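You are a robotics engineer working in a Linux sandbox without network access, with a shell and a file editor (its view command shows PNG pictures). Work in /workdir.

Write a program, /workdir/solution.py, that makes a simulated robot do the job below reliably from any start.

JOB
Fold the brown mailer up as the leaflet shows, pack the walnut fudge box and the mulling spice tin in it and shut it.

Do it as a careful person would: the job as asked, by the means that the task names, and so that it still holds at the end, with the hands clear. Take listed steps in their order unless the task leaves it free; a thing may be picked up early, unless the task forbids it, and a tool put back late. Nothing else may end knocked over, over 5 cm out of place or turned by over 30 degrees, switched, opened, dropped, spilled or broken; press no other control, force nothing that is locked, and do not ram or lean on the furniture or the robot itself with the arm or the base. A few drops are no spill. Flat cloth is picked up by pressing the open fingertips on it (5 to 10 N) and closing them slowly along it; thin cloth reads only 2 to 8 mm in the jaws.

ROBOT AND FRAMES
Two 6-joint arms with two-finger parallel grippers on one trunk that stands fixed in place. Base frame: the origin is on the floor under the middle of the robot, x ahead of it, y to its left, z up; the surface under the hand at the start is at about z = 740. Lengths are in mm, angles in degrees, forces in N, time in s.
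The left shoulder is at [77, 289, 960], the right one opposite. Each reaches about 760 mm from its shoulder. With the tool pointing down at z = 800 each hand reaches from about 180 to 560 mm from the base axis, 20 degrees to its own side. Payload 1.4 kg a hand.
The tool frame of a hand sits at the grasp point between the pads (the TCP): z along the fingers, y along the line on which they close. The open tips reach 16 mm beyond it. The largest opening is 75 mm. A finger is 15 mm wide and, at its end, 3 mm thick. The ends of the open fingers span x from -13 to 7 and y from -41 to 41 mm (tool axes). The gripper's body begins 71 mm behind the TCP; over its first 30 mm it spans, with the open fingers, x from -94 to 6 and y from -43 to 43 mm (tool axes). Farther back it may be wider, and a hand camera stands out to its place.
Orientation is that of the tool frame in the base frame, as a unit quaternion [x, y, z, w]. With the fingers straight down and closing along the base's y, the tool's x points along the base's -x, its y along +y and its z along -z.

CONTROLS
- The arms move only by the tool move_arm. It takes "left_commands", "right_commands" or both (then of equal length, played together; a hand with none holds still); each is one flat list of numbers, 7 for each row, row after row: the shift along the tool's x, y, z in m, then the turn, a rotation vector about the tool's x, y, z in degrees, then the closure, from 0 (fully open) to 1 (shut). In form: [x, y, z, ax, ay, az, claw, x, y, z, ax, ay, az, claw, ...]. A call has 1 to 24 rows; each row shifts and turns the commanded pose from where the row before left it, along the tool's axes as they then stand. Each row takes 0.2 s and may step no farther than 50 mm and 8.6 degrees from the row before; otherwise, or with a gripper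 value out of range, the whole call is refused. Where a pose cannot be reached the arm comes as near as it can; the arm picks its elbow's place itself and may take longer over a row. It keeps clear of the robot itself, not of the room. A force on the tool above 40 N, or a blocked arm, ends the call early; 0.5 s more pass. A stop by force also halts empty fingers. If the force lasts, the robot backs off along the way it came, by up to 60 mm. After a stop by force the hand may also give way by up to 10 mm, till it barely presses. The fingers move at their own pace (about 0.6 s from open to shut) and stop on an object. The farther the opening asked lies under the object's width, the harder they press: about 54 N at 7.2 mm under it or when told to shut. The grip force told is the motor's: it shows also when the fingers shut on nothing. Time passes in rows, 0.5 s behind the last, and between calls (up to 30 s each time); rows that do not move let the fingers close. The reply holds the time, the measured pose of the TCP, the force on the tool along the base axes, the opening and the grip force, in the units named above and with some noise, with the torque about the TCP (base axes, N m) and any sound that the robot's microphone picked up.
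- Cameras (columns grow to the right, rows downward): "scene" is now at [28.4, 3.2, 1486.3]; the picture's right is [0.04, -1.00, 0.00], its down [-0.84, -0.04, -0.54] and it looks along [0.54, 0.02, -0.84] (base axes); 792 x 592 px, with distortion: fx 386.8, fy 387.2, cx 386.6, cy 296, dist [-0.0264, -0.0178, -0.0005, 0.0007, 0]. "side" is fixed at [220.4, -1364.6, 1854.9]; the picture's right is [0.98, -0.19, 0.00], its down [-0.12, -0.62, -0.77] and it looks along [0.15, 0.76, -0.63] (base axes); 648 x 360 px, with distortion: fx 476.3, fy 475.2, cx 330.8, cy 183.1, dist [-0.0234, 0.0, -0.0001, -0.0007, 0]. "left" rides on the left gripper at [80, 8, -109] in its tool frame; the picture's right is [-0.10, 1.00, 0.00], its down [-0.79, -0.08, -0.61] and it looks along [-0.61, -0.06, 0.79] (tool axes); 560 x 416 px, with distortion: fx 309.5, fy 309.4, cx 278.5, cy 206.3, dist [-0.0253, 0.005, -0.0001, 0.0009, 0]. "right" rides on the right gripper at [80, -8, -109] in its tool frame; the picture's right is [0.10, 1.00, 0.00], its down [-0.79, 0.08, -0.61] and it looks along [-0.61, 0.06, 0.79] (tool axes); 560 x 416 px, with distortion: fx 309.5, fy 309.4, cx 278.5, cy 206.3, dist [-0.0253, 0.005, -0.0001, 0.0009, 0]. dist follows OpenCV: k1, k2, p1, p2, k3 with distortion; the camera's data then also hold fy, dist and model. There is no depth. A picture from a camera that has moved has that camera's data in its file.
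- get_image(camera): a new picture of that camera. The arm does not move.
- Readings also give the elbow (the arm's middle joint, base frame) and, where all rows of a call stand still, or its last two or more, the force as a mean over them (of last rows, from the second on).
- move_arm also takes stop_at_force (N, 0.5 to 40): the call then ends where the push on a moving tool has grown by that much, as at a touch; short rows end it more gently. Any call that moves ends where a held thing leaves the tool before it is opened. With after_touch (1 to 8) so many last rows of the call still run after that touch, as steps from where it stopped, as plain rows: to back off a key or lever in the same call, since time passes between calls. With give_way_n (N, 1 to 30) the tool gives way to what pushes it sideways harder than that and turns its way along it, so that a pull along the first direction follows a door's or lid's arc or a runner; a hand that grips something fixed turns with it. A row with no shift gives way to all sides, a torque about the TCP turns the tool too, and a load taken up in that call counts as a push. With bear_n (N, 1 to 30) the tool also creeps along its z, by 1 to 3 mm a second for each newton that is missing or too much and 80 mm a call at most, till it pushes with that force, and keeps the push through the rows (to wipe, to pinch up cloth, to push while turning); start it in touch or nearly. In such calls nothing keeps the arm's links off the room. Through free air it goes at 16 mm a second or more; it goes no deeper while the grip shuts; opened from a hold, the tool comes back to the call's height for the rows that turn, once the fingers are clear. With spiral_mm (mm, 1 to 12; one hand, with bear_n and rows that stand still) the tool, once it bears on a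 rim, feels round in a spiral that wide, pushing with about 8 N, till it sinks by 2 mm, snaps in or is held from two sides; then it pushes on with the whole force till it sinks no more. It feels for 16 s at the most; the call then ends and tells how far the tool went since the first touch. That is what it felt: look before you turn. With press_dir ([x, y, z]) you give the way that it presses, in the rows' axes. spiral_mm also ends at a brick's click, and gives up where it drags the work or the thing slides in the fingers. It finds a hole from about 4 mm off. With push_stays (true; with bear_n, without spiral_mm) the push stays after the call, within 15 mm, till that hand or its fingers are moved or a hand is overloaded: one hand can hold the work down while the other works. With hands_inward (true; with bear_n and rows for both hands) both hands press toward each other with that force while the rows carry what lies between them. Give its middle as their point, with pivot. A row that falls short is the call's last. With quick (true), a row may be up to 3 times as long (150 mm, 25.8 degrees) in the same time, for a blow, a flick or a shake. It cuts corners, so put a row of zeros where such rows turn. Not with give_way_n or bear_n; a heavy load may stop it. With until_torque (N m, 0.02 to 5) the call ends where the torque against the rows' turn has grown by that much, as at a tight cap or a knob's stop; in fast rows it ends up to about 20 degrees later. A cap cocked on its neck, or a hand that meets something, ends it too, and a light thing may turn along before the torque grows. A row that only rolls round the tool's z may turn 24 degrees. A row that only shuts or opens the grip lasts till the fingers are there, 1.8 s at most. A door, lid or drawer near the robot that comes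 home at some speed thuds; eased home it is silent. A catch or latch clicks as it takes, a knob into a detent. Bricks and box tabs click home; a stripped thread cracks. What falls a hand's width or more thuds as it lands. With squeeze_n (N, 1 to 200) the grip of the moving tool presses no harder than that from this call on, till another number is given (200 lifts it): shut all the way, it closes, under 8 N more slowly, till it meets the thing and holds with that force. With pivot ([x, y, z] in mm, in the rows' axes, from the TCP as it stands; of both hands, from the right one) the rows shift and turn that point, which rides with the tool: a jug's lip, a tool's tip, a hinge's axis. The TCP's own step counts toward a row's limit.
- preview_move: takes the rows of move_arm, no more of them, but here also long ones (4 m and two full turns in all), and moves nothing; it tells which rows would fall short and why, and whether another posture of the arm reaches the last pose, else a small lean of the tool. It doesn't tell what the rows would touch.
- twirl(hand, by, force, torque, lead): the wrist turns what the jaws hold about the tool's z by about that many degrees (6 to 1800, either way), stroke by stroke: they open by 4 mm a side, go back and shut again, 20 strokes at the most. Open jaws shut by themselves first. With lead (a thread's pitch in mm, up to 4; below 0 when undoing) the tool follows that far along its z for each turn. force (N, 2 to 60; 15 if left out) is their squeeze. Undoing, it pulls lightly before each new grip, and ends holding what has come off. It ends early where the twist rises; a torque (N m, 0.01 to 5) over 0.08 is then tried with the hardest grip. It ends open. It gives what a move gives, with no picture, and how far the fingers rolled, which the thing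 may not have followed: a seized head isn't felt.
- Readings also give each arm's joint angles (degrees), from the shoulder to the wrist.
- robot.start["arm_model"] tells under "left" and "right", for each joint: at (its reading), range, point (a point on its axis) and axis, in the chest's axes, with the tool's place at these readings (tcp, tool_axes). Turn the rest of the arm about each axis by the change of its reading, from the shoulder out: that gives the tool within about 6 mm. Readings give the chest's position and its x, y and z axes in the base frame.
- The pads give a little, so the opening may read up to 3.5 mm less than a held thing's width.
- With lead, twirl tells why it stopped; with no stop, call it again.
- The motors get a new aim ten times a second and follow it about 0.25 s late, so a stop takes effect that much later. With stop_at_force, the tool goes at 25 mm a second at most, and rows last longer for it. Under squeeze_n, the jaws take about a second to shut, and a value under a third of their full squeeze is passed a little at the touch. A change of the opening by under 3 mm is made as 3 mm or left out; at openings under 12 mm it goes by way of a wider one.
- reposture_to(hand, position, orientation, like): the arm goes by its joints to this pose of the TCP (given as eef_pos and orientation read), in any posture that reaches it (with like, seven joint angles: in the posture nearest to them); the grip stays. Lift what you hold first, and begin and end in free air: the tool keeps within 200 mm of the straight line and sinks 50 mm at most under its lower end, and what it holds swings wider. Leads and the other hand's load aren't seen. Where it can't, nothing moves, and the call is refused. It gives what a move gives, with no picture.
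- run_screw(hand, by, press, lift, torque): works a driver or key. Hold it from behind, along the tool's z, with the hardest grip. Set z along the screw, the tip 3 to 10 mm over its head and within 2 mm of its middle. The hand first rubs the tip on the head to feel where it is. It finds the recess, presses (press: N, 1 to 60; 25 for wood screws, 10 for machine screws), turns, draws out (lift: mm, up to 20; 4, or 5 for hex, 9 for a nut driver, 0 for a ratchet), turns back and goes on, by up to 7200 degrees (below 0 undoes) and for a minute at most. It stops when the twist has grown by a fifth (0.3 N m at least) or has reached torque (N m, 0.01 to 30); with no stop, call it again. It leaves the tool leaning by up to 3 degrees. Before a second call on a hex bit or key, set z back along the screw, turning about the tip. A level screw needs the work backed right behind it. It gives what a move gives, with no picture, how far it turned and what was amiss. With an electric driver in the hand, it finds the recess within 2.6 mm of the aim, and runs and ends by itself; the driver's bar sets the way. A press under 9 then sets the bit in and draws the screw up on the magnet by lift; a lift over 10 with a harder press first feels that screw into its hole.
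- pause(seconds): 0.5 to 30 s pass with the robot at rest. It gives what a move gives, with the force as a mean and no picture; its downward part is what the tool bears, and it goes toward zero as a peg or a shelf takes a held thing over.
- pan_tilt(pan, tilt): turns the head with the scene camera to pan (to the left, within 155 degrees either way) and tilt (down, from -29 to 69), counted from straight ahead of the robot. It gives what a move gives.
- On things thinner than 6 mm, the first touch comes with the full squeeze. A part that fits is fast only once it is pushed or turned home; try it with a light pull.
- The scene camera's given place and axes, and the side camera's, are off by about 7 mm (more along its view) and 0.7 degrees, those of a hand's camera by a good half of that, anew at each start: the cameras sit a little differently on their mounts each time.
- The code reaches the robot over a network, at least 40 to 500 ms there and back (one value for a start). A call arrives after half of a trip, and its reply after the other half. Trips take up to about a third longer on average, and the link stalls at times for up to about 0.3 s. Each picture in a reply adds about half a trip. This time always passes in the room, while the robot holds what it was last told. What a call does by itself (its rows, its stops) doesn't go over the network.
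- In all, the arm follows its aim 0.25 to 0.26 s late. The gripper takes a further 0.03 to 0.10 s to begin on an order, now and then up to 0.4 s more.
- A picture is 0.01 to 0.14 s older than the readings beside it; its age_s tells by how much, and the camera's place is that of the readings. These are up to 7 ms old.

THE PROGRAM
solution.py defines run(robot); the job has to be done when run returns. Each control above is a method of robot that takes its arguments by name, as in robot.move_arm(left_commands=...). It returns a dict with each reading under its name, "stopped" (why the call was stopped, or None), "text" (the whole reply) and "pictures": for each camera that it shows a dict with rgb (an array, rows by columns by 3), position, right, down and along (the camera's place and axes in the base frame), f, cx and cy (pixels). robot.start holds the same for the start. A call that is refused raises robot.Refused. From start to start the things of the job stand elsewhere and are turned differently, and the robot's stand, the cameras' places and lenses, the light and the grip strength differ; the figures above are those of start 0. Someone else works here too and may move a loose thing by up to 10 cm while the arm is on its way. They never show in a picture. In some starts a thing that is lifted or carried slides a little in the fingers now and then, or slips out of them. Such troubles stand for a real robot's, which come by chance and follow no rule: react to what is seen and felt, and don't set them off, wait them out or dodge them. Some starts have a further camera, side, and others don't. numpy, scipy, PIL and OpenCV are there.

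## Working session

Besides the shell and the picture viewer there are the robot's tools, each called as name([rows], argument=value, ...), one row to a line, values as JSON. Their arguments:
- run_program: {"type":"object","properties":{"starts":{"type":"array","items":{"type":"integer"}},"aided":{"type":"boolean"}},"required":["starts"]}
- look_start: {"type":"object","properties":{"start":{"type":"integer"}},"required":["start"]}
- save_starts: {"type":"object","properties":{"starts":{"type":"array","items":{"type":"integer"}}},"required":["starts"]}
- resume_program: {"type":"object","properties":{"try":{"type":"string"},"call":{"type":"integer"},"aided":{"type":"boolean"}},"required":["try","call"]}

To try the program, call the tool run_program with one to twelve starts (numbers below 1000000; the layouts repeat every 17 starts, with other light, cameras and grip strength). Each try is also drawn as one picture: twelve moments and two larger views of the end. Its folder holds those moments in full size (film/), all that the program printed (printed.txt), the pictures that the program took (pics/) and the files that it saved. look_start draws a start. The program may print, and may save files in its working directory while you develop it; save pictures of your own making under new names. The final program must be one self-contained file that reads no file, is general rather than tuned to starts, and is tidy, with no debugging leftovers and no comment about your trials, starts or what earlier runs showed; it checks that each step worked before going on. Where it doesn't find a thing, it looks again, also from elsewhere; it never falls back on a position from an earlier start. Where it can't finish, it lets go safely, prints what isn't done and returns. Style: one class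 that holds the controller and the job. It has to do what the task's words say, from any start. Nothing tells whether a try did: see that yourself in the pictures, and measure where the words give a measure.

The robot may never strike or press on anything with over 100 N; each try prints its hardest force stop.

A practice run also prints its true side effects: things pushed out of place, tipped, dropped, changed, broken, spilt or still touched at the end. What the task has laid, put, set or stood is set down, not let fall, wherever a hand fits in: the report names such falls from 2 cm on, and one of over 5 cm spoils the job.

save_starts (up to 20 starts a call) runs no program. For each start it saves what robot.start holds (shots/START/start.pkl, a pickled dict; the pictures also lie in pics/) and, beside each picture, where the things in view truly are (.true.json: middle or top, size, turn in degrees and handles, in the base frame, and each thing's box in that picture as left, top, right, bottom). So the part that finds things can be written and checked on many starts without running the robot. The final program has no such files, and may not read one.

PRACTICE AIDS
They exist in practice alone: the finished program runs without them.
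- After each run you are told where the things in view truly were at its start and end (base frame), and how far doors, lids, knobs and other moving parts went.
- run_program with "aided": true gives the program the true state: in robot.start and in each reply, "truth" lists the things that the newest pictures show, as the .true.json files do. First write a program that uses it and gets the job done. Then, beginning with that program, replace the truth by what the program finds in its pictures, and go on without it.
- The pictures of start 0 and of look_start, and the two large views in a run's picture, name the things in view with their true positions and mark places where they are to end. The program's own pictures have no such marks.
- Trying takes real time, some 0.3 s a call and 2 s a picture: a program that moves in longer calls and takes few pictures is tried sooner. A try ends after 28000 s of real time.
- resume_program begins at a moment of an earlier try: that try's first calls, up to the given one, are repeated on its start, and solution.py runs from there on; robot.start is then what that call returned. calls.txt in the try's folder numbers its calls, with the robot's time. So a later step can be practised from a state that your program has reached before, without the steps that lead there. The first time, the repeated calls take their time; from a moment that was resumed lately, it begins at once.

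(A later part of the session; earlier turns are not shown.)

```bash
cd /workdir; cat src/7_lid.py src/8_job.py
```

```text
    # ---------------------------------------------------------------- packing and shutting

    def top_key(self, hand, lift=0., down=0., forward=0.):
        """The waypoint with one fingertip on a side wall's top, and the other just outside that wall."""
        return self.fork_key(hand, -10, 94.5, 66 + lift, 36, 8, 9, (-forward, 0, down))

    def hold_top(self, hand):
        self.approach({hand: [pose([0, 60 * hand, 0]) @ self.top_key(hand, 60).pose, self.top_key(hand, 12)]})
        self.settle([hand])
        self.move({hand: [self.top_key(hand, 1), self.top_key(hand, -.5, 22)]}, 4)
        self.dbg('top', [hand])

    def leave_top(self, hand):
        self.move({hand: self.top_key(hand, 4)}, 5)
        self.move({hand: pose([0, 70 * hand, 0]) @ self.top_key(hand, 50).pose}, 25)

    @staticmethod
    def shelf(hand):
        """The height at which a hand's thing lies in the mailer: the left one on the floor, the right one on top of it."""
        return CARD + (THINGS[LEFT].height if hand == RIGHT else 0)

    def pack(self, hand):
        """Set the hand's thing down in the middle of the mailer.

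        Its front edge comes down first, because the wrist has to lean away from the upright lid."""
        self.stowed.discard(hand)
        self.find_thing(hand)
        half, height = THINGS[hand].width / 2, self.shelf(hand)
        tilted = self.box @ pose([12 - half, 0, height], ry(-15)) @ pose([half, 0, 0])
        _, grip, goal = max(((*self.grip_for(hand, [self.things[hand], at], flip), at) for at, flip in
                             ((tilted @ pose([0, 0, 0], rz(flip - 90 * hand)), flip) for flip in (0, 180))),
                            key=lambda entry: entry[0])
        self.pick({hand: grip})

        def key(back, aside, lift):
            return self.box @ pose([-back, aside * hand, lift]) @ inverse(self.box) @ goal @ grip

        self.approach({hand: [raised(self.key[hand].pose, 15), key(35, 230, 45 - height)]})
        self.check_held()
        self.travel({hand: [key(33, 175, 88 - height), key(25, 0, 85 - height)]})
        self.check_held()
        self.move({hand: [key(9, 0, 35), key(2, 0, 10)]}, 12)
        self.settle([hand])
        self.move({hand: key(0, 0, -1)}, 4)
        self.dbg('set', [hand])
        self.check_held()
        self.stowed.add(hand)
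        self.hold([hand], 3, THINGS[hand].width + 7)
        self.held = {}
        self.move({hand: [key(5, 0, 20), key(20, 0, 80 - height), key(35, 150, 110 - height)]}, 18)

    def packed(self, hand):
        self.survey()
        at, clear = self.spot_thing(self.look(), THINGS[hand], raised(self.box, self.shelf(hand)), 45)
        self.dbg_thing(hand, at, clear)
        return hand in self.stowed and clear > .3

    def wing_key(self, hand, angle, gap=0., push=0.):
        """The waypoint with the shut fingers against a wing's outside, near its end."""
        folds = dict(back=90, lid=self.folds['lid', 0], wing=angle)
        frame = panel_frames({('back', 0): 90, ('lid', 0): folds['lid'], ('wing', LEFT): angle})['wing', LEFT]
        swing = np.interp(angle, [0, 160], [0, 45])
        axes = rz(swing) @ rx(-60) @ rz(-5) @ DOWN
        return self.against(hand, 'wing', folds, place(frame, [172, 130, 0]), axes, -frame[:3, 2], gap,
                            push * (1 + angle / 75))

    def fold_wing(self, hand):
        """Sweep a wing round almost to the lid, so that it stays square to it."""
        start = self.wing_key(hand, -10, 10)
        outside = start._replace(pose=self.box @ pose([0, 40 * hand, 10]) @ inverse(self.box) @ start.pose)
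        self.travel({hand: [outside._replace(pose=pose([-70, 40 * hand, 0]) @ outside.pose), outside]})
        self.move({hand: [start] + [self.wing_key(hand, angle, push=1.7) for angle in range(10, 161, 10)]}, 11)
        self.dbg('wing', [hand])
        self.robot.pause(seconds=5)
        self.dbg('dwelt', [hand])
        loose = [self.wing_key(hand, angle, (160 - angle) / 10) for angle in range(145, 69, -15)]
        self.move({hand: loose + [self.box @ pose([0, 60 * hand, 20]) @ inverse(self.box) @ loose[-1].pose]}, 15)
        self.dbg('loose', [hand])

    def fold_flaps(self, hand):
        """Fold the wing on the hand's side, and before it the tuck flap if that is still straight."""
        self.steady(-hand)
        if self.folds['tuck', 0] < 30 and hand == LEFT:
            self.crease_tuck(hand)
        if self.folds['wing', hand] < 75:
            self.fold_wing(hand)
        self.park([hand])
        self.let_go(-hand)

    def flaps_in(self, side):
        self.survey([{('wing', side): angle} for angle in (95, -10, 20, 45, 65)],
                    [{('tuck', 0): angle} for angle in (50, 0, 20, 35, 65)], [{('lid', 0): angle} for angle in range(0, 31, 6)])
        return self.folds['wing', side] > 75 and self.folds['tuck', 0] > 30

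    def tuck_clamp(self, hand, tuck, width, back=0., push=0.):
        """The waypoint with the tuck flap's edge between the jaws; past the wrist's range, the outer finger alone bends it on."""
        frame = panel_frames({('back', 0): 90, ('tuck', 0): tuck})['tuck', 0]
        axes = ry(-min(tuck, 66)) @ rx(-55) @ rz(-90) @ DOWN
        point = place(frame, [277, 45, 0 if push else (CARD - width) / 2]) - axes[:, 2] * back
        return Key(self.spot(hand, point, axes, [5, width / 2, 16]), width, self.box[:3, :3] @ frame[:3, 2] * -push)

    def crease_tuck(self, hand):
        """Bend the tuck flap well past square, while the lid still stands."""
        most = self.dbg_most
        self.travel({hand: [self.tuck_clamp(hand, 0, 40, 110), self.tuck_clamp(hand, 0, 40, 65)]})
        self.move({hand: self.tuck_clamp(hand, 0, 40)}, 12)
        self.settle([hand])
        self.move({hand: [self.tuck_clamp(hand, 2, 16), *[self.tuck_clamp(hand, 4, 5)] * 2,
                          *(self.tuck_clamp(hand, tuck, 5) for tuck in range(6, 67, 12))]}, 9, squeeze_n=200)
        self.dbg('bent', [hand])
        self.move({hand: [self.tuck_clamp(hand, tuck, 8 + (tuck - 66) / 3, push=tuck / 25)
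                          for tuck in np.linspace(72, most, 6)]}, 4)
        self.dbg('pushed', [hand])
        self.show(hand)
        self.settle([hand])
        self.robot.pause(seconds=5)
        self.dbg('dwelt', [hand])
        self.trim[hand] = np.zeros(6)
        self.move({hand: [self.tuck_clamp(hand, 95, 36, push=2), self.tuck_clamp(hand, 75, 40, push=.5),
                          self.tuck_clamp(hand, 62, 44)]}, 7)
        self.move({hand: self.tuck_clamp(hand, 62, 44, 70)}, 18)
        self.dbg('free', [hand])

    def ridge_key(self, hand, lid, tuck, tilt, push=0., press=0., radius=37, gap=0., slack=OPEN):
        """The waypoint with the front finger on the tuck flap, and the rear one on the lid or short of it by the slack."""
        frames = panel_frames({('back', 0): 90, ('lid', 0): lid, ('tuck', 0): tuck})
        front, inward = place(frames['tuck', 0], [236 + radius, -30, -gap]), frames['lid', 0][:3, 2]
        span = (place(frames['lid', 0], [200, 0, 0]) - front) @ inward / (ry(-tilt)[:, 0] @ inward)
        width = min(abs(span) + (-1 if press else slack), OPEN)
        axes = ry(-tilt) @ rx(-np.interp(lid, [0, 45], [35, 27])) @ rz(-90) @ DOWN
        goal = self.spot(hand, front, axes, [5, -width / 2, 16])
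        return Key(goal, width, self.box[:3, :3] @ (-push * frames['tuck', 0][:3, 2] - press * inward))

    def lid_key(self, hand, lid, radius, tilt, force=0., gap=0.):
        """The waypoint with the rear one of the open fingers on the lid."""
        rear = place(panel_frames({('back', 0): 90, ('lid', 0): lid})['lid', 0], [122 + radius, -25, -gap])
        goal = self.spot(hand, rear, ry(-tilt) @ rx(-27) @ rz(-90) @ DOWN, [5, 25, 16])
        return Key(goal, 50, (0, 0, force))

    def tuck_in(self, hand):
        """Swing the lid down, bend the tuck flap toward it, and steer the flap in behind the front wall."""
        def keys(*stages, pull, **options):
            hold = holding._replace(force=self.box[:3, :3] @ [-pull, 0, 22])
            way = [self.ridge_key(hand, max(lid, ajar - tuck / 12), tuck, *rest, **options) for lid, tuck, *rest in stages]
            return {hand: way, -hand: hold}

        def follow():
            self.box = pose((place(self.where(-hand), TIP) - anchor) * [1, 0, 0]) @ box

        holding, box, anchor = self.key[-hand], self.box, place(self.where(-hand), TIP)
        ajar = min(self.folds['lid', 0], 55)
        start = self.ridge_key(hand, ajar, 55, 14, gap=12)
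        self.travel({hand: [start._replace(pose=raised(start.pose, 35))]})
        self.move({hand: start}, 11, squeeze_n=200)
        self.move(keys((0, 62, 12, 1), (10, 72, 8, 3), (22, 80, 8, 4), pull=1), 11)
        self.dbg('22/80')
        self.move(keys((34, 92, 12, 5), (42, 103, 16, 6), pull=4), 9)
        self.dbg('42/103')
        follow()
        self.move(keys((48, 114, 18, 7), pull=6, slack=8), 5)
        self.settle([hand])
        self.dbg('48/114')
        follow()
        self.move(keys((56, 114, 18, 6, 1), (63, 114, 20, 5, 2), (68, 112, 22, 5, 3, 35), pull=4), 4)
        self.dbg('68/112')
        follow()
        self.move(keys((73, 108, 19, 5, 5, 26), (77, 102, 15, 3, 6, 18), pull=1), 3)
        self.dbg('77/102')
        follow()

    def shut(self):
        self.hold_top(RIGHT)
        self.tuck_in(LEFT)
        self.move({LEFT: [self.lid_key(LEFT, 79, 73, 6, 6), self.lid_key(LEFT, 83, 88, 2, 6)]}, 5)
        self.dbg('83')
        self.move({LEFT: [self.lid_key(LEFT, 86, 100, 0, 7), self.lid_key(LEFT, 90, 102, 0, 12, -1)]}, 5)
        self.dbg('shut')
        self.leave_top(RIGHT)
        self.robot.pause(seconds=8)
        self.move({LEFT: [self.lid_key(LEFT, 90, 102, 0, 0, gap) for gap in (2, 12)]}, 4)
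        self.dbg('off', [LEFT])
        self.move({LEFT: self.lid_key(LEFT, 90, 102, 0, 0, 70)}, 20)

    def is_shut(self):
        """Seen from the head, a half open lid hides within the mailer's outline; so look from the side too."""
        lids = [{('lid', 0): 90, ('tuck', 0): 90}] + [{('lid', 0): lid, ('tuck', 0): 50} for lid in range(0, 61, 10)]
        lids += [{('lid', 0): lid, ('tuck', 0): 105} for lid in (70, 78)]
        self.survey(lids)
        box = self.box
        self.survey(lids, views=(self.peek(hand, place(box, [0, 0, 80])) for hand in NAME))
        self.box = box
        return self.folds['lid', 0] > 85

    # ---------------------------------------------------------------- the job

    def withdraw(self):
        """Put down what the hands carry, let go of the card, and draw the hands clear."""
        def draw_back(hand):
            self.rebase(hand)
            start = self.key[hand].pose
            if start[2, 3] < TABLE + 210:
                self.hold([hand], 3, min(OPEN, self.opening(hand) + 20))
                self.move({hand: raised(start @ pose([0, 0, -45]), 10)}, 12)
                self.move({hand: raised(self.key[hand].pose, 50)}, 20)

        def put_back(hand, goal):
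            start = self.key[hand].pose
            self.travel({hand: [raised(start, max(0, TABLE + 110 - start[2, 3])), raised(goal, 40)]})
            self.set_down({hand: goal})

        moves = [partial(put_back, hand, goal) for hand, goal in self.held.items() if self.holds(hand)]
        for move in moves + [partial(draw_back, hand) for hand in NAME] + [partial(self.park, [hand]) for hand in NAME]:
            with suppress(Stuck):
                move()
        self.held = {}

    def steps(self):
        """The job's steps, each with what does it and what tells that it is done."""
        def step(name, action, check, *arguments):
            return name, partial(action, *arguments), partial(check, *arguments)

        return [
            *(step(f'measure the {NAME[hand]} arm', self.calibrate, self.calibrated, hand) for hand in NAME),
            step('clear the way', self.clear_way, lambda: not self.in_the_way()),
            step('lay the blank square', self.slide, self.lies_square),
            *(step(f'raise the {wall} wall', self.raise_wall, self.wall_stands, wall) for wall in ('back', 'front')),
            *(step(f'fold the {NAME[hand]} ears in', self.fold_ears, self.ears_in, hand) for hand in NAME),
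            *(step(f'lock the {NAME[hand]} side wall', self.fold_side, self.side_locked, hand) for hand in (RIGHT, LEFT)),
            step('press the side walls home', self.seat_tops, lambda: self.side_locked(LEFT)),
            *(step(f'pack the {THINGS[hand].name}', self.pack, self.packed, hand) for hand in NAME),
            *(step(f'fold the {NAME[hand]} wing', self.fold_flaps, self.flaps_in, hand) for hand in NAME),
            step('shut the lid', self.shut, self.is_shut)]

    def attempt(self, name, action, check):
        """Do a step, and do it again till it is seen to be done."""
        for _ in range(TRIES):
            try:
                action()
                self.park()
            except Stuck as reason:
                print(f'{name}: {reason}')
                self.withdraw()
            if check():
                return
        raise Stuck(f'it did not work in {TRIES} tries')

    def run(self):
        steps = self.steps()
        try:
            self.park()
            self.find_blank()
            while steps:
                self.attempt(*steps[0])
                steps.pop(0)
            print('The mailer is folded, packed and shut.')
        except Stuck as reason:
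            self.withdraw()
            print(f"Stopped, because {reason}. Not done: {', '.join(step[0] for step in steps)}.")
```

```bash
cd /workdir; cat src/5_fold.py src/6_sides.py
```

```text
    # ---------------------------------------------------------------- folding

    def pinch(self, hand, end, roll, width, pin=47, ask=None, lift=-.5, force=19.5, lean=30, v=118):
        """The waypoint with one fingertip pressed down inside a wall's crease, and the other beyond that wall.

        The end is 1 for the back wall and -1 for the front wall; the hand rolls about the pressed tip."""
        tip = np.array([5, -end * (width / 2 + 1.2), 16])
        goal = self.spot(hand, [pin * end, v, CARD + lift], ry(-end * roll) @ rx(-lean) @ rz(-90) @ DOWN, tip)
        lever = goal[:3, :3] @ (tip * [1, hand, 0]) * (1 if roll > -1 else .75)
        return Key(goal, width if ask is None else ask, wrench([0, 0, force], lever))

    def lift_wall(self, end):
        """Pinch a wall's edge off the table, take a deeper hold of it hand by hand, and roll it half way up.

        While it lies low, the jaws are never asked to shut so far that the inner fingertip could slide past the crease."""
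        def keys(hands, *stages):
            return {hand: [self.pinch(hand, end, roll, width, pin + aim[hand] + on, v=116 if end > 0 else 84, **options)
                           for roll, width, on, options in stages] for hand in hands}

        def finger(hand, way):
            return end * place(inverse(self.box) @ self.where(hand), [5, way * end * hand * self.opening(hand) / 2, 16])[0]

        def land(hands):
            self.move(keys(hands, (2, OPEN, 0, dict(free, lift=1)), (2, OPEN, 0, {})), 3)
            self.dbg('landed', hands)

        def grip(hands, roll, ask):
            self.move(keys(hands, *[(roll, OPEN, 0, {})] * 2, *[(roll, 69, -2, dict(ask=ask))] * 5), 4, squeeze_n=5)
            self.dbg('gripped', hands)

        def holders():
            return [hand for hand in NAME if self.reply[NAME[hand] + '_grasp_force'] > 1.5]

        def loosen(hands, roll):
            self.move(keys(hands, (roll, 70, 1, dict(ask=OPEN, force=8)), (roll, OPEN, 0, dict(free, lift=0)),
                           (min(roll, 8), OPEN, 0, dict(free, lift=5)), (2, OPEN, 0, dict(free, lift=5))), 8, squeeze_n=20)

        edge, free, aim = 118 if end > 0 else 121.5, dict(force=0), dict.fromkeys(NAME, 0.)
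        shut, risen = edge - 57.5, self.folds['back' if end > 0 else 'front', 0] > 15
        for shift, roll in (0, -3), (0, -3), (2.5, -4), (-2.5, -2.2), (4, -3), (-4, -3), (0, -4), (0, -1.5):
            pin = edge - 69.5 + shift
            land(NAME)
            off = {hand: finger(hand, -1) - 1.2 - pin for hand in NAME}
            if risen or max(map(abs, off.values())) < 4:
                grip(NAME, 0 if risen else roll, shut - 5 * risen)
                self.move(keys(NAME, (4, 67, 1, dict(ask=shut - 5 * risen)), (13, 65, 2, dict(ask=shut - 5 * risen))), 5)
                self.dbg('up')
                for hand in sorted(NAME, key=lambda hand: hand in holders()):
                    if -hand in holders():
                        loosen([hand], 13)
                        land([hand])
                        grip([hand], 0, shut - 2 - 10 * risen)
                if holders() == list(NAME):
                    risen, reach = True, np.mean([finger(hand, 1) - 59 for hand in NAME]) / (edge - 59)
                    top = np.clip(58 - np.degrees(np.arccos(min(reach, .94))), 10, 38 if end > 0 else 33)
                    self.move(keys(NAME, (top / 2, 64, 2, dict(ask=shut - 3)), (top, 61, 3, dict(ask=48, lean=38))), 6, squeeze_n=7)
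                    self.dbg(f'top {top:.0f}')
                    if holders():
                        return
            loosen(NAME, 6)
            aim = {hand: aim[hand] - np.clip(off[hand], -5, 5) for hand in NAME}
        raise Stuck('a wall does not come off the table')

    def raise_wall(self, wall):
        """Bend the back or front wall well past upright by its ears, so that it stays standing when let go."""
        end = 1 if wall == 'back' else -1

        def key(hand, roll, width, **options):
            return self.pinch(hand, end, roll, width, **{**dict(pin=52, lean=45, force=14), **options})

        def regrip(hand):
            loose = self.key[hand]._replace(width=OPEN, force=(0, 0, 6))
            self.move({hand: [loose, loose, key(hand, 20, 70, force=0, lift=3), key(hand, 5, 66, force=0, lift=2),
                              key(hand, 2, 62), key(hand, 1, 50), *[key(hand, 0, 42)] * 3]}, 9, squeeze_n=20)
            self.dbg('regrip')

        def release(hands):
            self.move({hand: [key(hand, min(roll, 44), 30), key(hand, min(roll, 42), 50), key(hand, 38, 66, force=0, lift=0),
                              key(hand, 38, 66, force=0, lift=7, pin=pin)] for hand in hands}, 2.5 if LEFT in hands else 6)
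            self.dbg('loose')
            self.move({hand: key(hand, 38, 66, force=0, lift=20, v=190, pin=pin) for hand in hands}, 20)

        if self.folds[wall, 0] < 15:
            self.approach({hand: [key(hand, 2, OPEN, force=0, lift=lift, pin=50, lean=30, v=116 if end > 0 else 84)
                                  for lift in (70, 10)] for hand in NAME})
        else:
            self.approach({hand: [key(hand, 20, OPEN, force=0, lift=lift, v=215) for lift in (80, 22)] for hand in NAME})
            self.move({hand: [key(hand, 20, OPEN, force=0, lift=lift) for lift in (16, 6)] for hand in NAME}, 12)
        if self.folds[wall, 0] < 45:
            self.lift_wall(end)
        for _ in range(3):
            for hand in NAME:
                regrip(hand)
            if max(map(self.opening, NAME)) < 50:
                break
            self.move({hand: key(hand, 34, self.opening(hand), ask=42) for hand in NAME}, 7)
            self.dbg('stroke')
        else:
            raise Stuck('the fingers do not get under the ears')
        most, width, pin = (50, 11, 50) if end > 0 else (45, 8, 42)
        roll = next((roll for roll in range(most, 38, -2)
                     if all(self.reaches(hand, [key(hand, roll, width).pose], 5) for hand in NAME)), 38)
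        self.move({hand: [key(hand, 8, 28), key(hand, roll, width, lift=-1.5)] for hand in NAME}, 7)
        self.dbg(f'over {roll}')
        if max(map(self.opening, NAME)) > 25:
            raise Stuck('the jaws have jammed on an ear')
        if end > 0:
            self.robot.pause(seconds=9)
            release(NAME)
        else:
            release([RIGHT])
            self.crease_front(RIGHT)
            release([LEFT])

    def crease_front(self, hand):
        """Press the bent front wall down as far as its ears allow, so that it stays all but upright."""
        def key(angle, gap=0., force=0.):
            point = np.array([-59, 35, CARD / 2]) + ry(angle) @ [-54, 0, 0]
            touch = self.against(hand, 'front', dict(front=angle), point, rx(-20) @ rz(-90) @ DOWN,
                                 ry(angle) @ [0, 0, -1], gap)
            return touch._replace(force=self.box[:3, :3] @ [-min(force, 8), 0, force])

        self.travel({hand: [Key(raised(self.key[hand].pose, 50), 0), raised(key(110, 5).pose, 50)]})
        self.move({hand: [key(110, 5), key(120, 1), key(130, 0, 3), key(137, 0, 8), key(143, 0, 19)]}, 8)
        self.dbg('press')
        self.robot.pause(seconds=9)
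        self.dbg('dwelt')
        pressed = self.where(hand)
        self.move({hand: [Key(pressed, force=(0, 0, 4)), pressed @ pose([0, 0, -15])]}, 4)
        self.dbg('eased')
        self.move({hand: pressed @ pose([0, 0, -95])}, 20)
        self.dbg('off')

    def wall_stands(self, wall):
        angles = [65, *range(0, 91, 10)] if wall == 'back' else [81, *range(0, 60, 10), *range(60, 100, 3)]
        self.survey([{(wall, 0): angle} for angle in angles])
        if wall == 'back':
            return self.folds[wall, 0] > 50
        self.folds[wall, 0] += 5 * (self.folds[wall, 0] > 30)
        return self.folds[wall, 0] > 76

    def clamp_key(self, hand, width=0., back=0., force=0.):
        """The waypoint with the front wall between the jaws."""
        lean, height = (52, 42) if all(map(self.locked, NAME)) else (35, 22)
        tilt = ry(min(self.folds['front', 0] + 1, 89) - 90)
        point = [-59, 45, CARD / 2] + tilt @ [0, 0, height + back]
        return Key(self.spot(hand, point, tilt @ rx(-lean) @ rz(-90) @ DOWN), width, (0, 0, force))

    def steady(self, hand):
        """Take the front wall in the jaws, slide the mailer by it to where both arms work best, and hold it down."""
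        self.approach({hand: [self.clamp_key(hand, 34, 110), self.clamp_key(hand, 34, 55)]})
        self.move({hand: self.clamp_key(hand, 34)}, 15)
        self.settle([hand])
        self.move({hand: [self.clamp_key(hand, 20, .3), self.clamp_key(hand, 10)]}, squeeze_n=30)
        self.hold([hand], 2, 0)
        if apart(self.box, self.home) > 14:
            start, self.box = self.clamp_key(hand).pose, self.home
            self.move({hand: [raised(start, 2), raised(self.clamp_key(hand).pose, 2)]}, 12)
            self.settle([hand])
        self.move({hand: self.clamp_key(hand, force=10)})
        box, _, share = self.fit_mailer(self.look(), self.box, (4, 2.5, 2))
        self.dbg_note(f'steady w={self.opening(hand)} share {share:.2f} shift {twist_of(inverse(self.box) @ box)[[0, 1, 5]]} {self.dbg_off(box)}')
        if share > .35:
            self.box = box

    def let_go(self, hand):
        self.move({hand: self.key[hand].pose})
        self.hold([hand], 2, 35)
        clear = raised(self.key[hand].pose, 70)
        self.move({hand: [clear, pose([0, 130 * hand, 30]) @ clear]}, 25)

    def ear_key(self, hand, wall, angle, gap=0., push=0.):
        """The waypoint with the shut fingers against an ear's outside, low down and near its end."""
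        end, folds = (1 if wall == 'back' else -1), {wall: self.folds[wall, 0], wall + ' ear': angle}
        frame = panel_frames({(wall, 0): folds[wall], (wall + ' ear', LEFT): angle})[wall + ' ear', LEFT]
        low, high = place(frame, [(end * 59, 134, 0), (end * 119, 134, 0)])
        point = low + (high - low) * max(.2, (20 - low[2]) / (high - low)[2])
        swing = np.interp(angle, [0, 140], [15, 35] if end > 0 else [12, 15])
        axes = rz(swing) @ rx(-52) @ rz(30 - swing if end > 0 else np.interp(angle, [0, 90], [-15, 5])) @ DOWN
        return self.against(hand, wall + ' ear', folds, point, axes, -frame[:3, 2], gap, push * (1 + angle / 75))

    def fold_ear(self, hand, wall):
        """Sweep an ear round well past square, so that it stays in."""
        start = self.ear_key(hand, wall, 0, 10)
        outside = start._replace(pose=self.box @ pose([0, 45 * hand, 25]) @ inverse(self.box) @ start.pose)
        self.travel({hand: [outside._replace(pose=raised(outside.pose, 60)), outside]})
        self.move({hand: [start] + [self.ear_key(hand, wall, angle, push=1) for angle in range(10, 151, 10)]}, 11)
        self.dbg('ear', [hand])
        self.robot.pause(seconds=2)
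        loose = [self.ear_key(hand, wall, angle, (150 - angle) / 10) for angle in range(135, 59, -15)]
        self.move({hand: loose + [self.box @ pose([0, 50 * hand, 45]) @ inverse(self.box) @ loose[-1].pose]}, 18)
        self.dbg('loose', [hand])

    def fold_ears(self, hand):
        self.steady(-hand)
        for wall in 'back', 'front':
            if self.folds[wall + ' ear', hand] < 70:
                self.fold_ear(hand, wall)
        self.park([hand])
        self.let_go(-hand)

    def ears_in(self, side):
        ears = [(wall + ' ear', side) for wall in ('back', 'front')]
        self.survey(*([{ear: angle} for angle in (88, 0, 25, 50)] for ear in ears))
        return all(self.folds[ear] > 70 for ear in ears)

    def under_key(self, hand, angle, radius, gap=0., push=0.):
        """The waypoint with the shut fingers against the outside of the side panels, standing straight at the angle."""
        point = np.array([-10, 98.2, CARD / 2]) + rx(angle) @ [0, radius, 0]
        return self.against(hand, 'inner', dict(outer=angle), point, ry(-15) @ rx(-48) @ DOWN, rx(angle) @ [0, 0, -1],
                            gap, push)

    def fork_key(self, hand, u, v, z, lean, pitch, width, force=(0, 0, 0)):
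        """The waypoint with the inner fingertip at a point, and the other finger outside the side wall."""
        goal = self.spot(hand, [u, v, z], rx(-lean) @ ry(-pitch) @ DOWN, [3, -width / 2, 16])
        return Key(goal, width, self.box[:3, :3] @ (np.array(force) * [1, hand, 1]))

    def raise_side(self, hand):
        """Tip the mailer to get the fingers under a side's panels, and stand those upright."""
        axes, held = ry(-15) @ rx(-48) @ DOWN, self.key[-hand]
        edge = self.box @ pose([0, -227 * hand, 0])
        tilt = edge @ pose([0, 0, 1], rx(4.5 * hand)) @ inverse(edge)
        self.travel({hand: [Key(self.spot(hand, [-10, 250, 80], axes), 0), self.spot(hand, [-10, 245, 20], axes)]})
        self.move({-hand: [held.pose, tilt @ held.pose], hand: self.spot(hand, [-10, 240, 11], axes)}, 5)
        self.settle([hand])
        self.dbg('tilt')
        self.move({hand: self.spot(hand, [-10, 210, 9], axes)}, 10)
        self.move({-hand: [held.pose, held]}, 5)
        self.dbg('under')
        stages = (20, 108), (35, 108), (50, 104), (65, 95), (80, 88), (88, 85)
        self.move({hand: [self.under_key(hand, angle, radius, push=1.5) for angle, radius in stages]}, 12)
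        self.dbg('side', [hand])

    def bend_side(self, hand):
        """Bend the inner wall over with one finger, while the other keeps the outer wall upright.

        A side that has been bent before and has sprung open is caught between the open fingers instead."""
        stages = [(0, 58, 84, 45, 32, 59), (0, 55, 71, 38, 35, 57), (0, 56, 60, 32, 35, 53)]
        if self.folds['top', hand] + self.folds['inner', hand] < 50:
            self.raise_side(hand)
            stages = [(-5, 88, 97, 48, 20, 25), (0, 68.5, 98, 48, 28, 47), *stages]
        else:
            self.travel({hand: [self.fork_key(hand, 0, 175, z, 55, 25, OPEN) for z in (160, 95)]})
            self.move({hand: [self.fork_key(hand, 0, v, z, 55, 25, OPEN) for v, z in ((140, 73), (107, 73), (90, 92))]}, 10)
            stages = [(0, 63, 95, 50, 28, 72), *stages]
        self.move({hand: [self.fork_key(hand, *stage) for stage in stages]}, 7, squeeze_n=200)
        self.dbg('bent', [hand])

    def lock_side(self, hand):
        """Roll the inner wall down, squeeze its tabs to their slots, and press them home with the gripper's body.

        The finger rises as it pushes, so that the tabs ride over the floor instead of jamming on it."""
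        def straddle(z, width, force=0):
            return Key(self.spot(hand, [25, 94.5, z], ry(-48) @ DOWN), width, (0, 0, force))

        self.heard = ''
        self.move({hand: [self.fork_key(hand, 5, 58, 48, 25, 38, 46), self.fork_key(hand, 15, 63, 28, 9, 44, 39)]}, 6)
        for rise in 3, 6, 9:
            self.move({hand: [self.fork_key(hand, 17, 65, 24, 6, 45, 37), self.fork_key(hand, 20, 70, 18, 2, 46, 32)]},
                      6, squeeze_n=200)
            self.dbg('low', [hand])
            self.move({hand: [self.fork_key(hand, 21, 73, 20 + rise, 2, 46, 29), self.fork_key(hand, 22, 80, 23 + rise, 3, 47, 22),
                              straddle(27 + rise, 14)]}, 3)
            self.dbg('risen', [hand])
            self.hold([hand], 5, 0)
            self.dbg('shut', [hand])
            if self.opening(hand) < 13:
                self.hold([hand], 2, 0, squeeze_n=7)
                for z, force in (18, 6), (15.5, 11), (14, 15), (12, 18):
                    self.move({hand: straddle(z, 0, force)}, 2)
                    self.dbg('pressed', [hand])
                    if self.felt(hand)[2] > (20 if 'click' in self.heard else 28):
                        break
                self.move({hand: straddle(17, 16)}, 3, squeeze_n=200)
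            if 'click' in self.heard:
                self.move({hand: [straddle(20, 40), straddle(24, 44)]}, 4)
                self.move({hand: straddle(100, 44)}, 20)
                self.dbg('off', [hand])
                return
        raise Stuck('the tabs do not click home')

    def seat_tops(self):
        """Press the tops of the locked side walls flat."""
        def keys(*stages):
            return {hand: [Key(self.spot(hand, [-15, 92.5, z], rx(-15) @ ry(-28) @ DOWN), 0, (0, 0, force))
                           for z, force in stages] for hand in NAME}

        self.approach(keys((130, 0), (80, 0)))
        self.move(keys((73, 0)))
        self.settle(NAME)
        self.move(keys((68, 0), (65, 14)), 3)
        self.dbg('seated')
        self.move(keys((70, 0), (120, 0)), 12)

    def ear_clamp(self, hand, wall, width=0., back=0., force=0.):
        """The waypoint with a back ear between the jaws, with the back wall at the given angle."""
        axes = ry(48 - min(wall, 90)) @ DOWN
        point = np.array([59, 95, CARD / 2]) + ry(-wall) @ [20, 0, 34] - axes[:, 2] * back
        return Key(self.spot(hand, point, axes, TIP + [2, 0, 0]), width, (0, 0, force))

    def prop_back(self, hand):
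        """Take a back ear in the jaws, and hold the back wall upright by it."""
        wall = self.folds['back', 0]
        self.travel({hand: [self.ear_clamp(hand, wall, 35, 90), self.ear_clamp(hand, wall, 35, 50)]})
        self.move({hand: self.ear_clamp(hand, wall, 35)}, 15)
        self.settle([hand])
        self.hold([hand], 3, 0)
        self.dbg('clamped', [hand])
        self.move({hand: [self.ear_clamp(hand, angle, force=force)
                          for angle, force in zip(np.linspace(wall, 95, 5)[1:], (4, 7, 9, 10))]}, 3)
        self.dbg('propped', [hand])
        self.move({hand: self.ear_clamp(hand, 85, force=3)}, 2)
        self.dbg('eased', [hand])

    def unprop(self, hand):
        self.move({hand: self.ear_clamp(hand, 90)})
        self.hold([hand], 2, 30)
        self.move({hand: raised(self.key[hand].pose, 80)}, 20)

    def fold_side(self, hand):
        """Stand a side wall up and lock it; till one is locked, the other hand has to keep the back wall upright."""
        self.steady(-hand)
        self.bend_side(hand)
        if not self.locked(-hand):
            self.let_go(-hand)
            self.prop_back(-hand)
            self.lock_side(hand)
            self.unprop(-hand)
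        else:
            self.lock_side(hand)
            self.let_go(-hand)

    def locked(self, side):
        return self.folds['outer', side] > 80

    def side_locked(self, side):
        loose = {key: self.folds[key] for key in (('front', 0), ('back', 0))}
        self.survey([{**side_folds(side, 90, 90, 90), ('front', 0): 89, ('back', 0): 89}]
                    + [{**side_folds(side, *angles), **loose} for angles in SPRUNG])
        return self.locked(side)
```

```bash
cd /workdir; cat src/2_see.py src/4_things.py
```

```text
    # ---------------------------------------------------------------- pictures

    @staticmethod
    def given_pose(picture):
        axes = np.column_stack([picture['right'], picture['down'], picture['along']])
        return pose(picture['position'], nearest_rotation(axes))

    def look(self, hand=None):
        """A picture from a hand's camera, or else the head's, with the camera's true pose."""
        name = NAME.get(hand, 'scene')
        reply = self.robot.get_image(camera=name)
        self.reply, picture = {**self.reply, **reply}, dict(reply['pictures'][name])
        if hand:
            picture['pose'] = self.where(hand) @ self.mount[hand] @ twist(self.error[hand][11:17])
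        else:
            picture['pose'] = self.given_pose(picture) @ self.scene_fix
        return self.develop(picture)

    def develop(self, picture):
        """Add a picture's colours relative to the table's, and maps of how light, brown, red and pale it is."""
        smooth = gaussian_filter(picture['rgb'].astype(np.float32), (.7, .7, 0)) + 6
        points = grid(np.arange(200, 640, 10), np.arange(-600, 601, 10), [TABLE])
        colours = np.stack([self.sample(picture, smooth[..., k], points) for k in range(3)], -1)
        colours = colours[colours[:, 1] > .6 * np.percentile(colours[colours[:, 1] > 0, 1], 80)]
        warmth = colours[:, 0] / colours[:, 1]
        red, green, blue = np.moveaxis(smooth / np.median(colours[warmth <= np.percentile(warmth, 40)], 0), -1, 0)
        picture.update(light=(red + green + blue) / 3, tint=red - blue, red=np.log(red / green) / .5,
                       brown=np.clip(np.log(red / blue) / .14 - .7, 0, 1), pale=np.log(blue) / .16)
        return picture

    @staticmethod
    def project(picture, points, camera=None):
        local = place(inverse(picture['pose'] if camera is None else camera), points)
        x, y = np.moveaxis(local[..., :2] / np.maximum(local[..., 2:], 1e-3), -1, 0)
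        k1, k2, p1, p2 = picture.get('dist', [0] * 4)[:4]
        r2 = np.minimum(x * x + y * y, 2.5)
        gain = 1 + k1 * r2 + k2 * r2 * r2
        column = (x * gain + 2 * p1 * x * y + p2 * (r2 + 2 * x * x)) * picture['f'] + picture['cx']
        row = (y * gain + p1 * (r2 + 2 * y * y) + 2 * p2 * x * y) * picture.get('fy', picture['f']) + picture['cy']
        return np.stack([column, row], -1)

    def sample(self, picture, values, points):
        """A map's values where the picture shows the points, and zero for points out of view."""
        pixels = self.project(picture, points)
        return map_coordinates(values, [pixels[..., 1], pixels[..., 0]], order=1)

    def search(self, picture, values, outline, outward, start, reach, swing, inset=0, steps=(9, 3, 1)):
        """The pose on the table, near the start, at which a map falls most across an outline, and the least fall.

        The outline has a row of points for each of its sides."""
        for step in steps:
            margin, pitch = 2 + step * .6, np.degrees(step / np.linalg.norm(outline[..., :2], axis=-1).mean())
            shifts, found = grid(*[np.arange(-(reach // step), reach // step + 1) * step] * 2, [0]), []
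            for yaw in np.arange(-(swing // pitch), swing // pitch + 1) * pitch:
                at = start @ pose([0, 0, 0], rz(yaw))
                inside, outside = (self.sample(picture, values, place(at, outline + outward * way) + shifts[:, None, None])
                                   for way in (-max(margin, inset), margin))
                falls = np.tanh(inside - outside).mean(-1)
                scores = falls.min(1) + falls.mean(1)
                found.append((scores.max(), pose(shifts[scores.argmax()]) @ at, falls[scores.argmax()].min()))
            _, start, fall = max(found, key=lambda entry: entry[0])
            reach, swing = step * 1.4, pitch * 1.4
        return start, fall

    def spot_thing(self, picture, thing, near, reach):
        """A thing's likeliest pose within reach of a given one, and how clearly it shows there, up to 1.

        From close by, a frame printed on it is the better mark, since the hand's shadow does not hide it."""
        outward = np.array([[[1, 0, 0]], [[-1, 0, 0]], [[0, 1, 0]], [[0, -1, 0]]])
        outline = outward + np.cross(outward, [0, 0, 1]) * np.linspace(-.75, .75, 7)[:, None]
        if thing.frame and np.linalg.norm((picture['pose'] - near)[:3, 3]) < 260:
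            light = np.log(picture['light'])
            ink = maximum_filter(grey_closing(light, 7) - light, 5) / .25
            outline = outline * [thing.length / 2 - thing.frame - 3, thing.width / 2 - thing.frame - 3, 0]
            return self.search(picture, ink, outline + [0, 0, thing.height], -outward, near, reach, 45, 3, (2, 1))
        outline = outline * [thing.length / 2, thing.width / 2, 0] + outward * (thing.height - thing.level) / 2.5
        return self.search(picture, picture[thing.look], outline + [0, 0, thing.level], outward, near, reach, 90, 13)

    def card_edges(self, picture, camera, points, outward, reach):
        """Where brown gives way to the table near each point: pixels, their normals, and which count."""
        pixels = self.project(picture, points, camera)
        across = self.project(picture, points + outward, camera) - pixels
        along = self.project(picture, points + np.cross(outward, points - camera[:3, 3]) / 300, camera) - pixels
        along /= np.linalg.norm(along, axis=1)[:, None] + 1e-9
        across -= along * (across * along).sum(1)[:, None]
        across /= np.linalg.norm(across, axis=1)[:, None] + 1e-9
        steps = np.arange(-reach - 4, reach + 4.1, .5)
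        probes = pixels[:, None] + across[:, None] * steps[:, None]
        light, tint = (map_coordinates(picture[name], [probes[..., 1], probes[..., 0]], order=1, mode='nearest')
                       for name in ('light', 'tint'))
        fall = np.roll(tint, 2, 1) - np.roll(tint, -2, 1)
        sharp = fall / (np.roll(light, 4, 1) + .15)
        sharp[:, :8] = sharp[:, -8:] = 0
        index, best = np.arange(len(points)), np.clip(sharp.argmax(1), 8, len(steps) - 9)
        before, peak, after = (sharp[index, best + k] for k in (-1, 0, 1))
        offset = steps[best] + np.clip(.25 * (before - after) / np.minimum(before - 2 * peak + after, -1e-6), -.5, .5)
        size = picture['rgb'].shape[1::-1]
        good = (place(inverse(camera), points)[:, 2] > 20) & ((pixels > 4) & (pixels < np.array(size) - 5)).all(1)
        good &= (peak > .07) & (light[index, best + 8] > .35 * light[index, best - 6]) & (light[index, best - 6] > .15)
        return pixels + across * offset[:, None], across, good

    def sight_blank(self, picture, reaches=(36, 28, 20, 12, 6, 3, 3)):
        """The camera's pose in the flat blank's frame, the weight of that fit, and its count of edge points."""
        camera = inverse(self.box) @ picture['pose']
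        _, points, outward = silhouette(camera[:3, 3], {}, 4)
        for reach in reaches:
            edges, across, good = self.card_edges(picture, camera, points, outward, reach)

            def misses(x):
                pixels = self.project(picture, points[good], camera @ twist(x))
                return np.r_[((pixels - edges[good]) * across[good]).sum(1), x * np.repeat([.02, .07], 3)]

            fit = least_squares(misses, np.zeros(6), loss='cauchy', f_scale=max(.5, reach / 6))
            camera = camera @ twist(fit.x)
        slopes = np.column_stack([(misses(step) - misses(0 * step)) / 1e-3 for step in np.eye(6) * 1e-3])
        spread = np.linalg.inv(slopes.T @ slopes) * 1.5 ** 2 + np.diag(np.repeat([.3, .09], 3) ** 2)
        matched = np.abs(fit.fun[:-6]) < 1
        return camera, np.linalg.cholesky(np.linalg.inv(spread)).T, matched.sum() * (matched.sum() > .6 * good.sum())

    def spot_mailer(self, picture, near, reach, swing):
        """The mailer's rough pose, within a reach and a swing of a given one."""
        numbers, flat, outward = silhouette(place(inverse(near), picture['pose'][:3, 3]), self.folds, 30)
        points = on_panels(self.folds, numbers, flat)
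        return self.search(picture, picture['brown'], points[None], outward[None], near, reach, swing)[0]

    def fit_mailer(self, picture, box, reaches=(6, 4, 2.5, 2)):
        """The mailer's pose and folds that put its outline on the picture's edges, and the share that fits."""
        folds = dict(self.folds)
        free = [key for key in folds if key[0] in ('back', 'lid', 'tuck', 'wing')]
        for reach in reaches:
            camera = inverse(box) @ picture['pose']
            numbers, flat, outward = silhouette(camera[:3, 3], folds, 5)
            edges, across, good = self.card_edges(picture, camera, on_panels(folds, numbers, flat), outward, reach)

            def misses(x):
                points = place(pose([*x[:2], 0], rz(x[2])), on_panels({**folds, **dict(zip(free, x[3:]))}, numbers, flat))
                off = ((self.project(picture, points, camera) - edges) * across).sum(1)
                return np.r_[off[good], x[:3] / 20, (x[3:] - [self.folds[key] for key in free]) / 8]

            fit = least_squares(misses, np.r_[0, 0, 0, [folds[key] for key in free]], loss='cauchy',
                                f_scale=max(.6, reach / 4), ftol=1e-4)
            box, folds = box @ pose([*fit.x[:2], 0], rz(fit.x[2])), {**folds, **dict(zip(free, fit.x[3:]))}
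        return box, folds, (np.abs(fit.fun[:good.sum()]) < 1).sum() / len(good)

    def best_folds(self, picture, choices):
        """Of several changes to the folds, the one whose panels best explain the picture's colour and shading.

        Where the picture hardly tells them apart, the first one stands."""
        eye, swept = place(inverse(self.box), picture['pose'][:3, 3]), []
        frames = [panel_frames({**self.folds, **choice}) for choice in choices]
        for key in frames[0]:
            if not all(np.allclose(frames[0][key], other[key]) for other in frames):
                swept += [place(other[key], np.pad(panel_corners(*key), ((0, 0), (0, 1)))) for other in frames]
        swept = np.vstack(swept)
        swept = eye + (swept - eye) * (eye[2] / (eye[2] - swept[:, 2:]))
        low, high = swept.min(0) - 8, swept.max(0) + 8
        pitch = max(1.5, np.sqrt(np.prod((high - low)[:2]) / 6000))
        points = grid(np.arange(low[0], high[0], pitch), np.arange(low[1], high[1], pitch), [0])
        brown, light = (self.sample(picture, picture[name], place(self.box, points)) for name in ('brown', 'light'))
        shade, costs = np.log(light + .1), []
        for choice in choices:
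            panels = panels_met(eye, points, {**self.folds, **choice})
            uneven = [np.minimum(np.abs(shade[panels == k] - np.median(shade[panels == k])), .6).sum()
                      for k in np.unique(panels[panels >= 0])]
            costs.append(np.abs(brown - (panels >= 0)).sum() + sum(uneven))
        self.dbg_costs = np.array(costs) * pitch ** 2
        costs[0] -= 100 / pitch ** 2
        return choices[int(np.argmin(costs))]

    def peek(self, hand, target, distance=330):
        """A picture of a point from a hand's camera, taken from above and from the hand's own side."""
        for swing, lean in product((80, 55, 30, 0), (12, 0, -15)):
            axes = rz(-swing * hand) @ ry(-lean) @ DOWN
            camera = target - axes @ ry(14) @ self.mount[hand][:3, 2] * distance
            goal = pose(camera - axes @ self.mount[hand][:3, 3], axes)
            if place(goal, HULL)[:, 0].min() > 190 and self.reaches(hand, [goal], 4):
                self.travel({hand: [Key(goal, OPEN)] * 2})
                break
        picture = self.look(hand)
        self.park([hand])
        return picture

    def views(self, target):
        """Pictures of a point, from the head first, and then from each hand in turn."""
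        yield self.look()
        for hand in sorted(NAME, key=lambda hand: -hand * target[1]):
            yield self.peek(hand, target)

    def find_blank(self):
        """Find the flat blank, and use it to correct the pose of the head's camera."""
        for pan, tilt in (8, 60), (-20, 55), (30, 55):
            self.reply = self.robot.pan_tilt(pan=pan, tilt=tilt)
            picture = self.look()
            self.box = self.spot_mailer(picture, on_table(380, 0), 240, 75)
            camera, _, count = self.sight_blank(picture, (8, 5, 3, 3))
            if count > 200:
                self.scene_fix = inverse(self.given_pose(picture)) @ self.box @ camera
                self.bench = on_table(np.clip(380, self.box[0, 3] - 90, self.box[0, 3] + 75), 0)
                return
        raise Stuck('the blank is not in sight')

    def survey(self, *scans, views=None):
        """Find the mailer anew. Each scan lists changes to its folds, the expected one first; take over the one seen."""
        for scan in scans:
            self.folds.update(scan[0])
        for picture in views or self.views(self.box[:3, 3]):
            before = self.box, dict(self.folds)
            for near, reach, swing in (self.box, 125, 35), (self.home, 300, 90):
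                self.box = near
                for _ in range(3):
                    self.box, fitted, share = self.fit_mailer(picture, self.spot_mailer(picture, self.box, reach, swing))
                    folds = dict(self.folds)
                    for scan in scans:
                        self.folds.update(self.best_folds(picture, scan))
                    if folds == self.folds:
                        break
                self.dbg_survey(picture, fitted, share)
                if share > .5:
                    if self.folds['back', 0] > 30 and not any(map(self.locked, NAME)):
                        self.folds['back', 0] = fitted['back', 0] - 1
                    return
                self.box, self.folds = before[0], dict(before[1])
        raise Stuck('the mailer is not in sight')

    def approach(self, ways):
        """Bring the hands near the mailer, and make sure that it has not been moved meanwhile."""
        self.travel(ways)
        picture = self.look()
        there, _, share = self.fit_mailer(picture, self.spot_mailer(picture, self.box, 125, 35), (4, 2))
        if apart(there, self.box) > 12 and share > max(.3, self.fit_mailer(picture, self.box, (2,))[2] + .1):
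            raise Stuck('the mailer has been moved')

    def find_thing(self, hand):
        """Find a hand's thing on the table, with the head's camera or else with that hand's."""
        for target in None, (400, 350), (400, 520), (520, 300), (300, 250):
            picture = self.peek(hand, np.array([target[0], target[1] * hand, TABLE])) if target else self.look()
            at, clear = self.spot_thing(picture, THINGS[hand], on_table(410, 370 * hand), 260)
            self.dbg_thing(hand, at, clear)
            if clear > .62:
                self.things[hand] = at
                return
        raise Stuck(f'the {THINGS[hand].name} is not in sight')
    # ---------------------------------------------------------------- the things to pack

    def grip_for(self, hand, places, flip):
        """The tool's pose in a thing's frame that leaves the arm most room at all the thing's places."""
        grips = []
        for lean in 0, -12, -24:
            axes = rz(flip) @ ry(lean) @ DOWN
            grip = pose([0, 0, 7 + abs(lean) / 8] - axes @ (TIP + [-2, 0, 0]), axes)
            room = min(self.motors_for(hand, raised(at @ grip, lift))[1] for at in places for lift in (0, 85))
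            grips.append((min(room, 15) - abs(lean) / 10, grip))
        return max(grips, key=lambda entry: entry[0])

    def pick(self, grips):
        """Take each hand's thing off the table, after a last look at it from that hand."""
        def above(hand, height, back=0):
            return raised(self.things[hand] @ grips[hand] @ pose([back, 0, 0]), height)

        self.travel({hand: [Key(above(hand, 75, 20), OPEN), above(hand, 45, 20), above(hand, 45, 20)] for hand in grips})
        for hand in grips:
            at, clear = self.spot_thing(self.look(hand), THINGS[hand], self.things[hand], 45)
            self.dbg_thing(hand, at, clear)
            if clear > .35 and apart(at, self.things[hand]) < 45:
                self.things[hand] = at
            elif hand not in self.doubted:
                self.doubted.add(hand)
                raise Stuck(f'the {THINGS[hand].name} is not where it was')
            self.doubted.discard(hand)
        self.move({hand: [above(hand, 22)] * 2 for hand in grips}, 15)
        self.settle(grips)
        self.move({hand: above(hand, 0) for hand in grips}, 8)
        self.hold(grips, 4, 35, squeeze_n=10)
        self.held = {hand: above(hand, 0) for hand in grips}
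        self.move({hand: above(hand, 18) for hand in grips}, 9)
        self.check_held()

    def holds(self, hand):
        return abs(self.opening(hand) - THINGS[hand].width + 1) < 5

    def check_held(self):
        for hand in self.held:
            if not self.holds(hand):
                raise Stuck(f'the {THINGS[hand].name} is not in the jaws')

    def set_down(self, goals):
        """Lower the held things to the given poses of the tools, and let go of them."""
        self.move({hand: [raised(goal, 6), goal] for hand, goal in goals.items()}, 6)
        self.hold(goals, 3, OPEN)
        self.held = {}
        self.move({hand: raised(goal, 70) for hand, goal in goals.items()}, 25)

    def in_the_way(self):
        """The hands whose things lie where the hands have to work."""
        hands = []
        for hand, thing in THINGS.items():
            self.find_thing(hand)
            corners = place(self.things[hand], grid([-.5, .5], [-.5, .5], [0]) * [thing.length, thing.width, 0])
            hands += [hand] * int((corners[:, 1] * hand).min() < 315)
        return hands

    def clear_way(self):
        """Set the things that lie in the way farther aside."""
        blank = place(self.box, silhouette(np.array([0, 0, 1000.]), {}, 20)[1])
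        grips, goals = {}, {}
        for hand in self.in_the_way():
            aside = max(385, (blank[np.abs(blank[:, 0] - 360) < 85, 1] * hand).max() + 55)
            choices = [(*self.grip_for(hand, [self.things[hand], at], flip), at)
                       for at in (on_table(360, aside * hand, yaw) for yaw in (0, 180)) for flip in (0, 180)]
            _, grips[hand], goal = max(choices, key=lambda choice: choice[0])
            goals[hand] = goal @ grips[hand]
        if grips:
            self.pick(grips)
            self.travel({hand: raised(goal, 18) for hand, goal in goals.items()})
            self.held = goals
            self.check_held()
            self.set_down(goals)

    def lies_square(self):
        self.survey()
        offset = twist_of(inverse(self.bench) @ self.box)
        return np.abs(offset[:2]).max() < 18 and abs(offset[5]) < 4.5

    def slide(self):
        """Slide and turn the blank square before the robot, between two fingertips in opposite notches of its outline.

        The tips trail their command as they rub on the table, so at the end they are led on by as much."""
        if self.lies_square():
            return
        offset = twist_of(inverse(self.box) @ self.bench)
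        way = [self.box @ twist(offset * share / max(1, abs(offset[5]) / 25)) for share in np.linspace(0, 1, 5)]
        goal = way[-1]

        def tool(hand, diagonal, swing, box, gap=0., lift=0.):
            axes = ry(-8) @ rz(-swing * hand) @ DOWN
            point = [hand * diagonal * (63 + gap), hand * (152 + gap), lift]
            return pose(place(box, point) - axes @ TIP, axes)

        def room(hand, diagonal, swing):
            tools = [tool(hand, diagonal, swing, box, 12, lift) for box in way[::4] for lift in (0, 55)]
            return min(min(self.motors_for(hand, at)[1], (place(at, HULL)[:, 0].min() - 165) / 2) for at in tools)

        swings = {diagonal: {hand: max((0, 30, 60, 80), key=lambda swing: min(room(hand, diagonal, swing), 12))
                             for hand in NAME} for diagonal in (1, -1)}
        diagonal = max(swings, key=lambda side: min(room(hand, side, swings[side][hand]) for hand in NAME))

        def keys(*stages):
            return {hand: [Key(tool(hand, diagonal, swings[diagonal][hand], *stage), 0) for stage in stages] for hand in NAME}

        self.approach(keys((way[0], 12, 55), (way[0], 12, 8)))
        self.move(keys(*[(way[0], 12, 2)] * 6, *((box, -3, 2) for box in way)), 7, bear_n=2)
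        self.dbg('slid')
        trails = {hand: (place(self.key[hand].pose, TIP) - place(self.where(hand), TIP)) * [1, 1, 0] for hand in NAME}
        self.move({hand: [self.key[hand]] * 2 + [pose(trail) @ self.key[hand].pose] * 3 for hand, trail in trails.items()},
                  6, bear_n=2)
        self.dbg('led')
        self.move(keys((goal, 10, 5), (goal, 12, 55)), 10)
        self.box = goal
```

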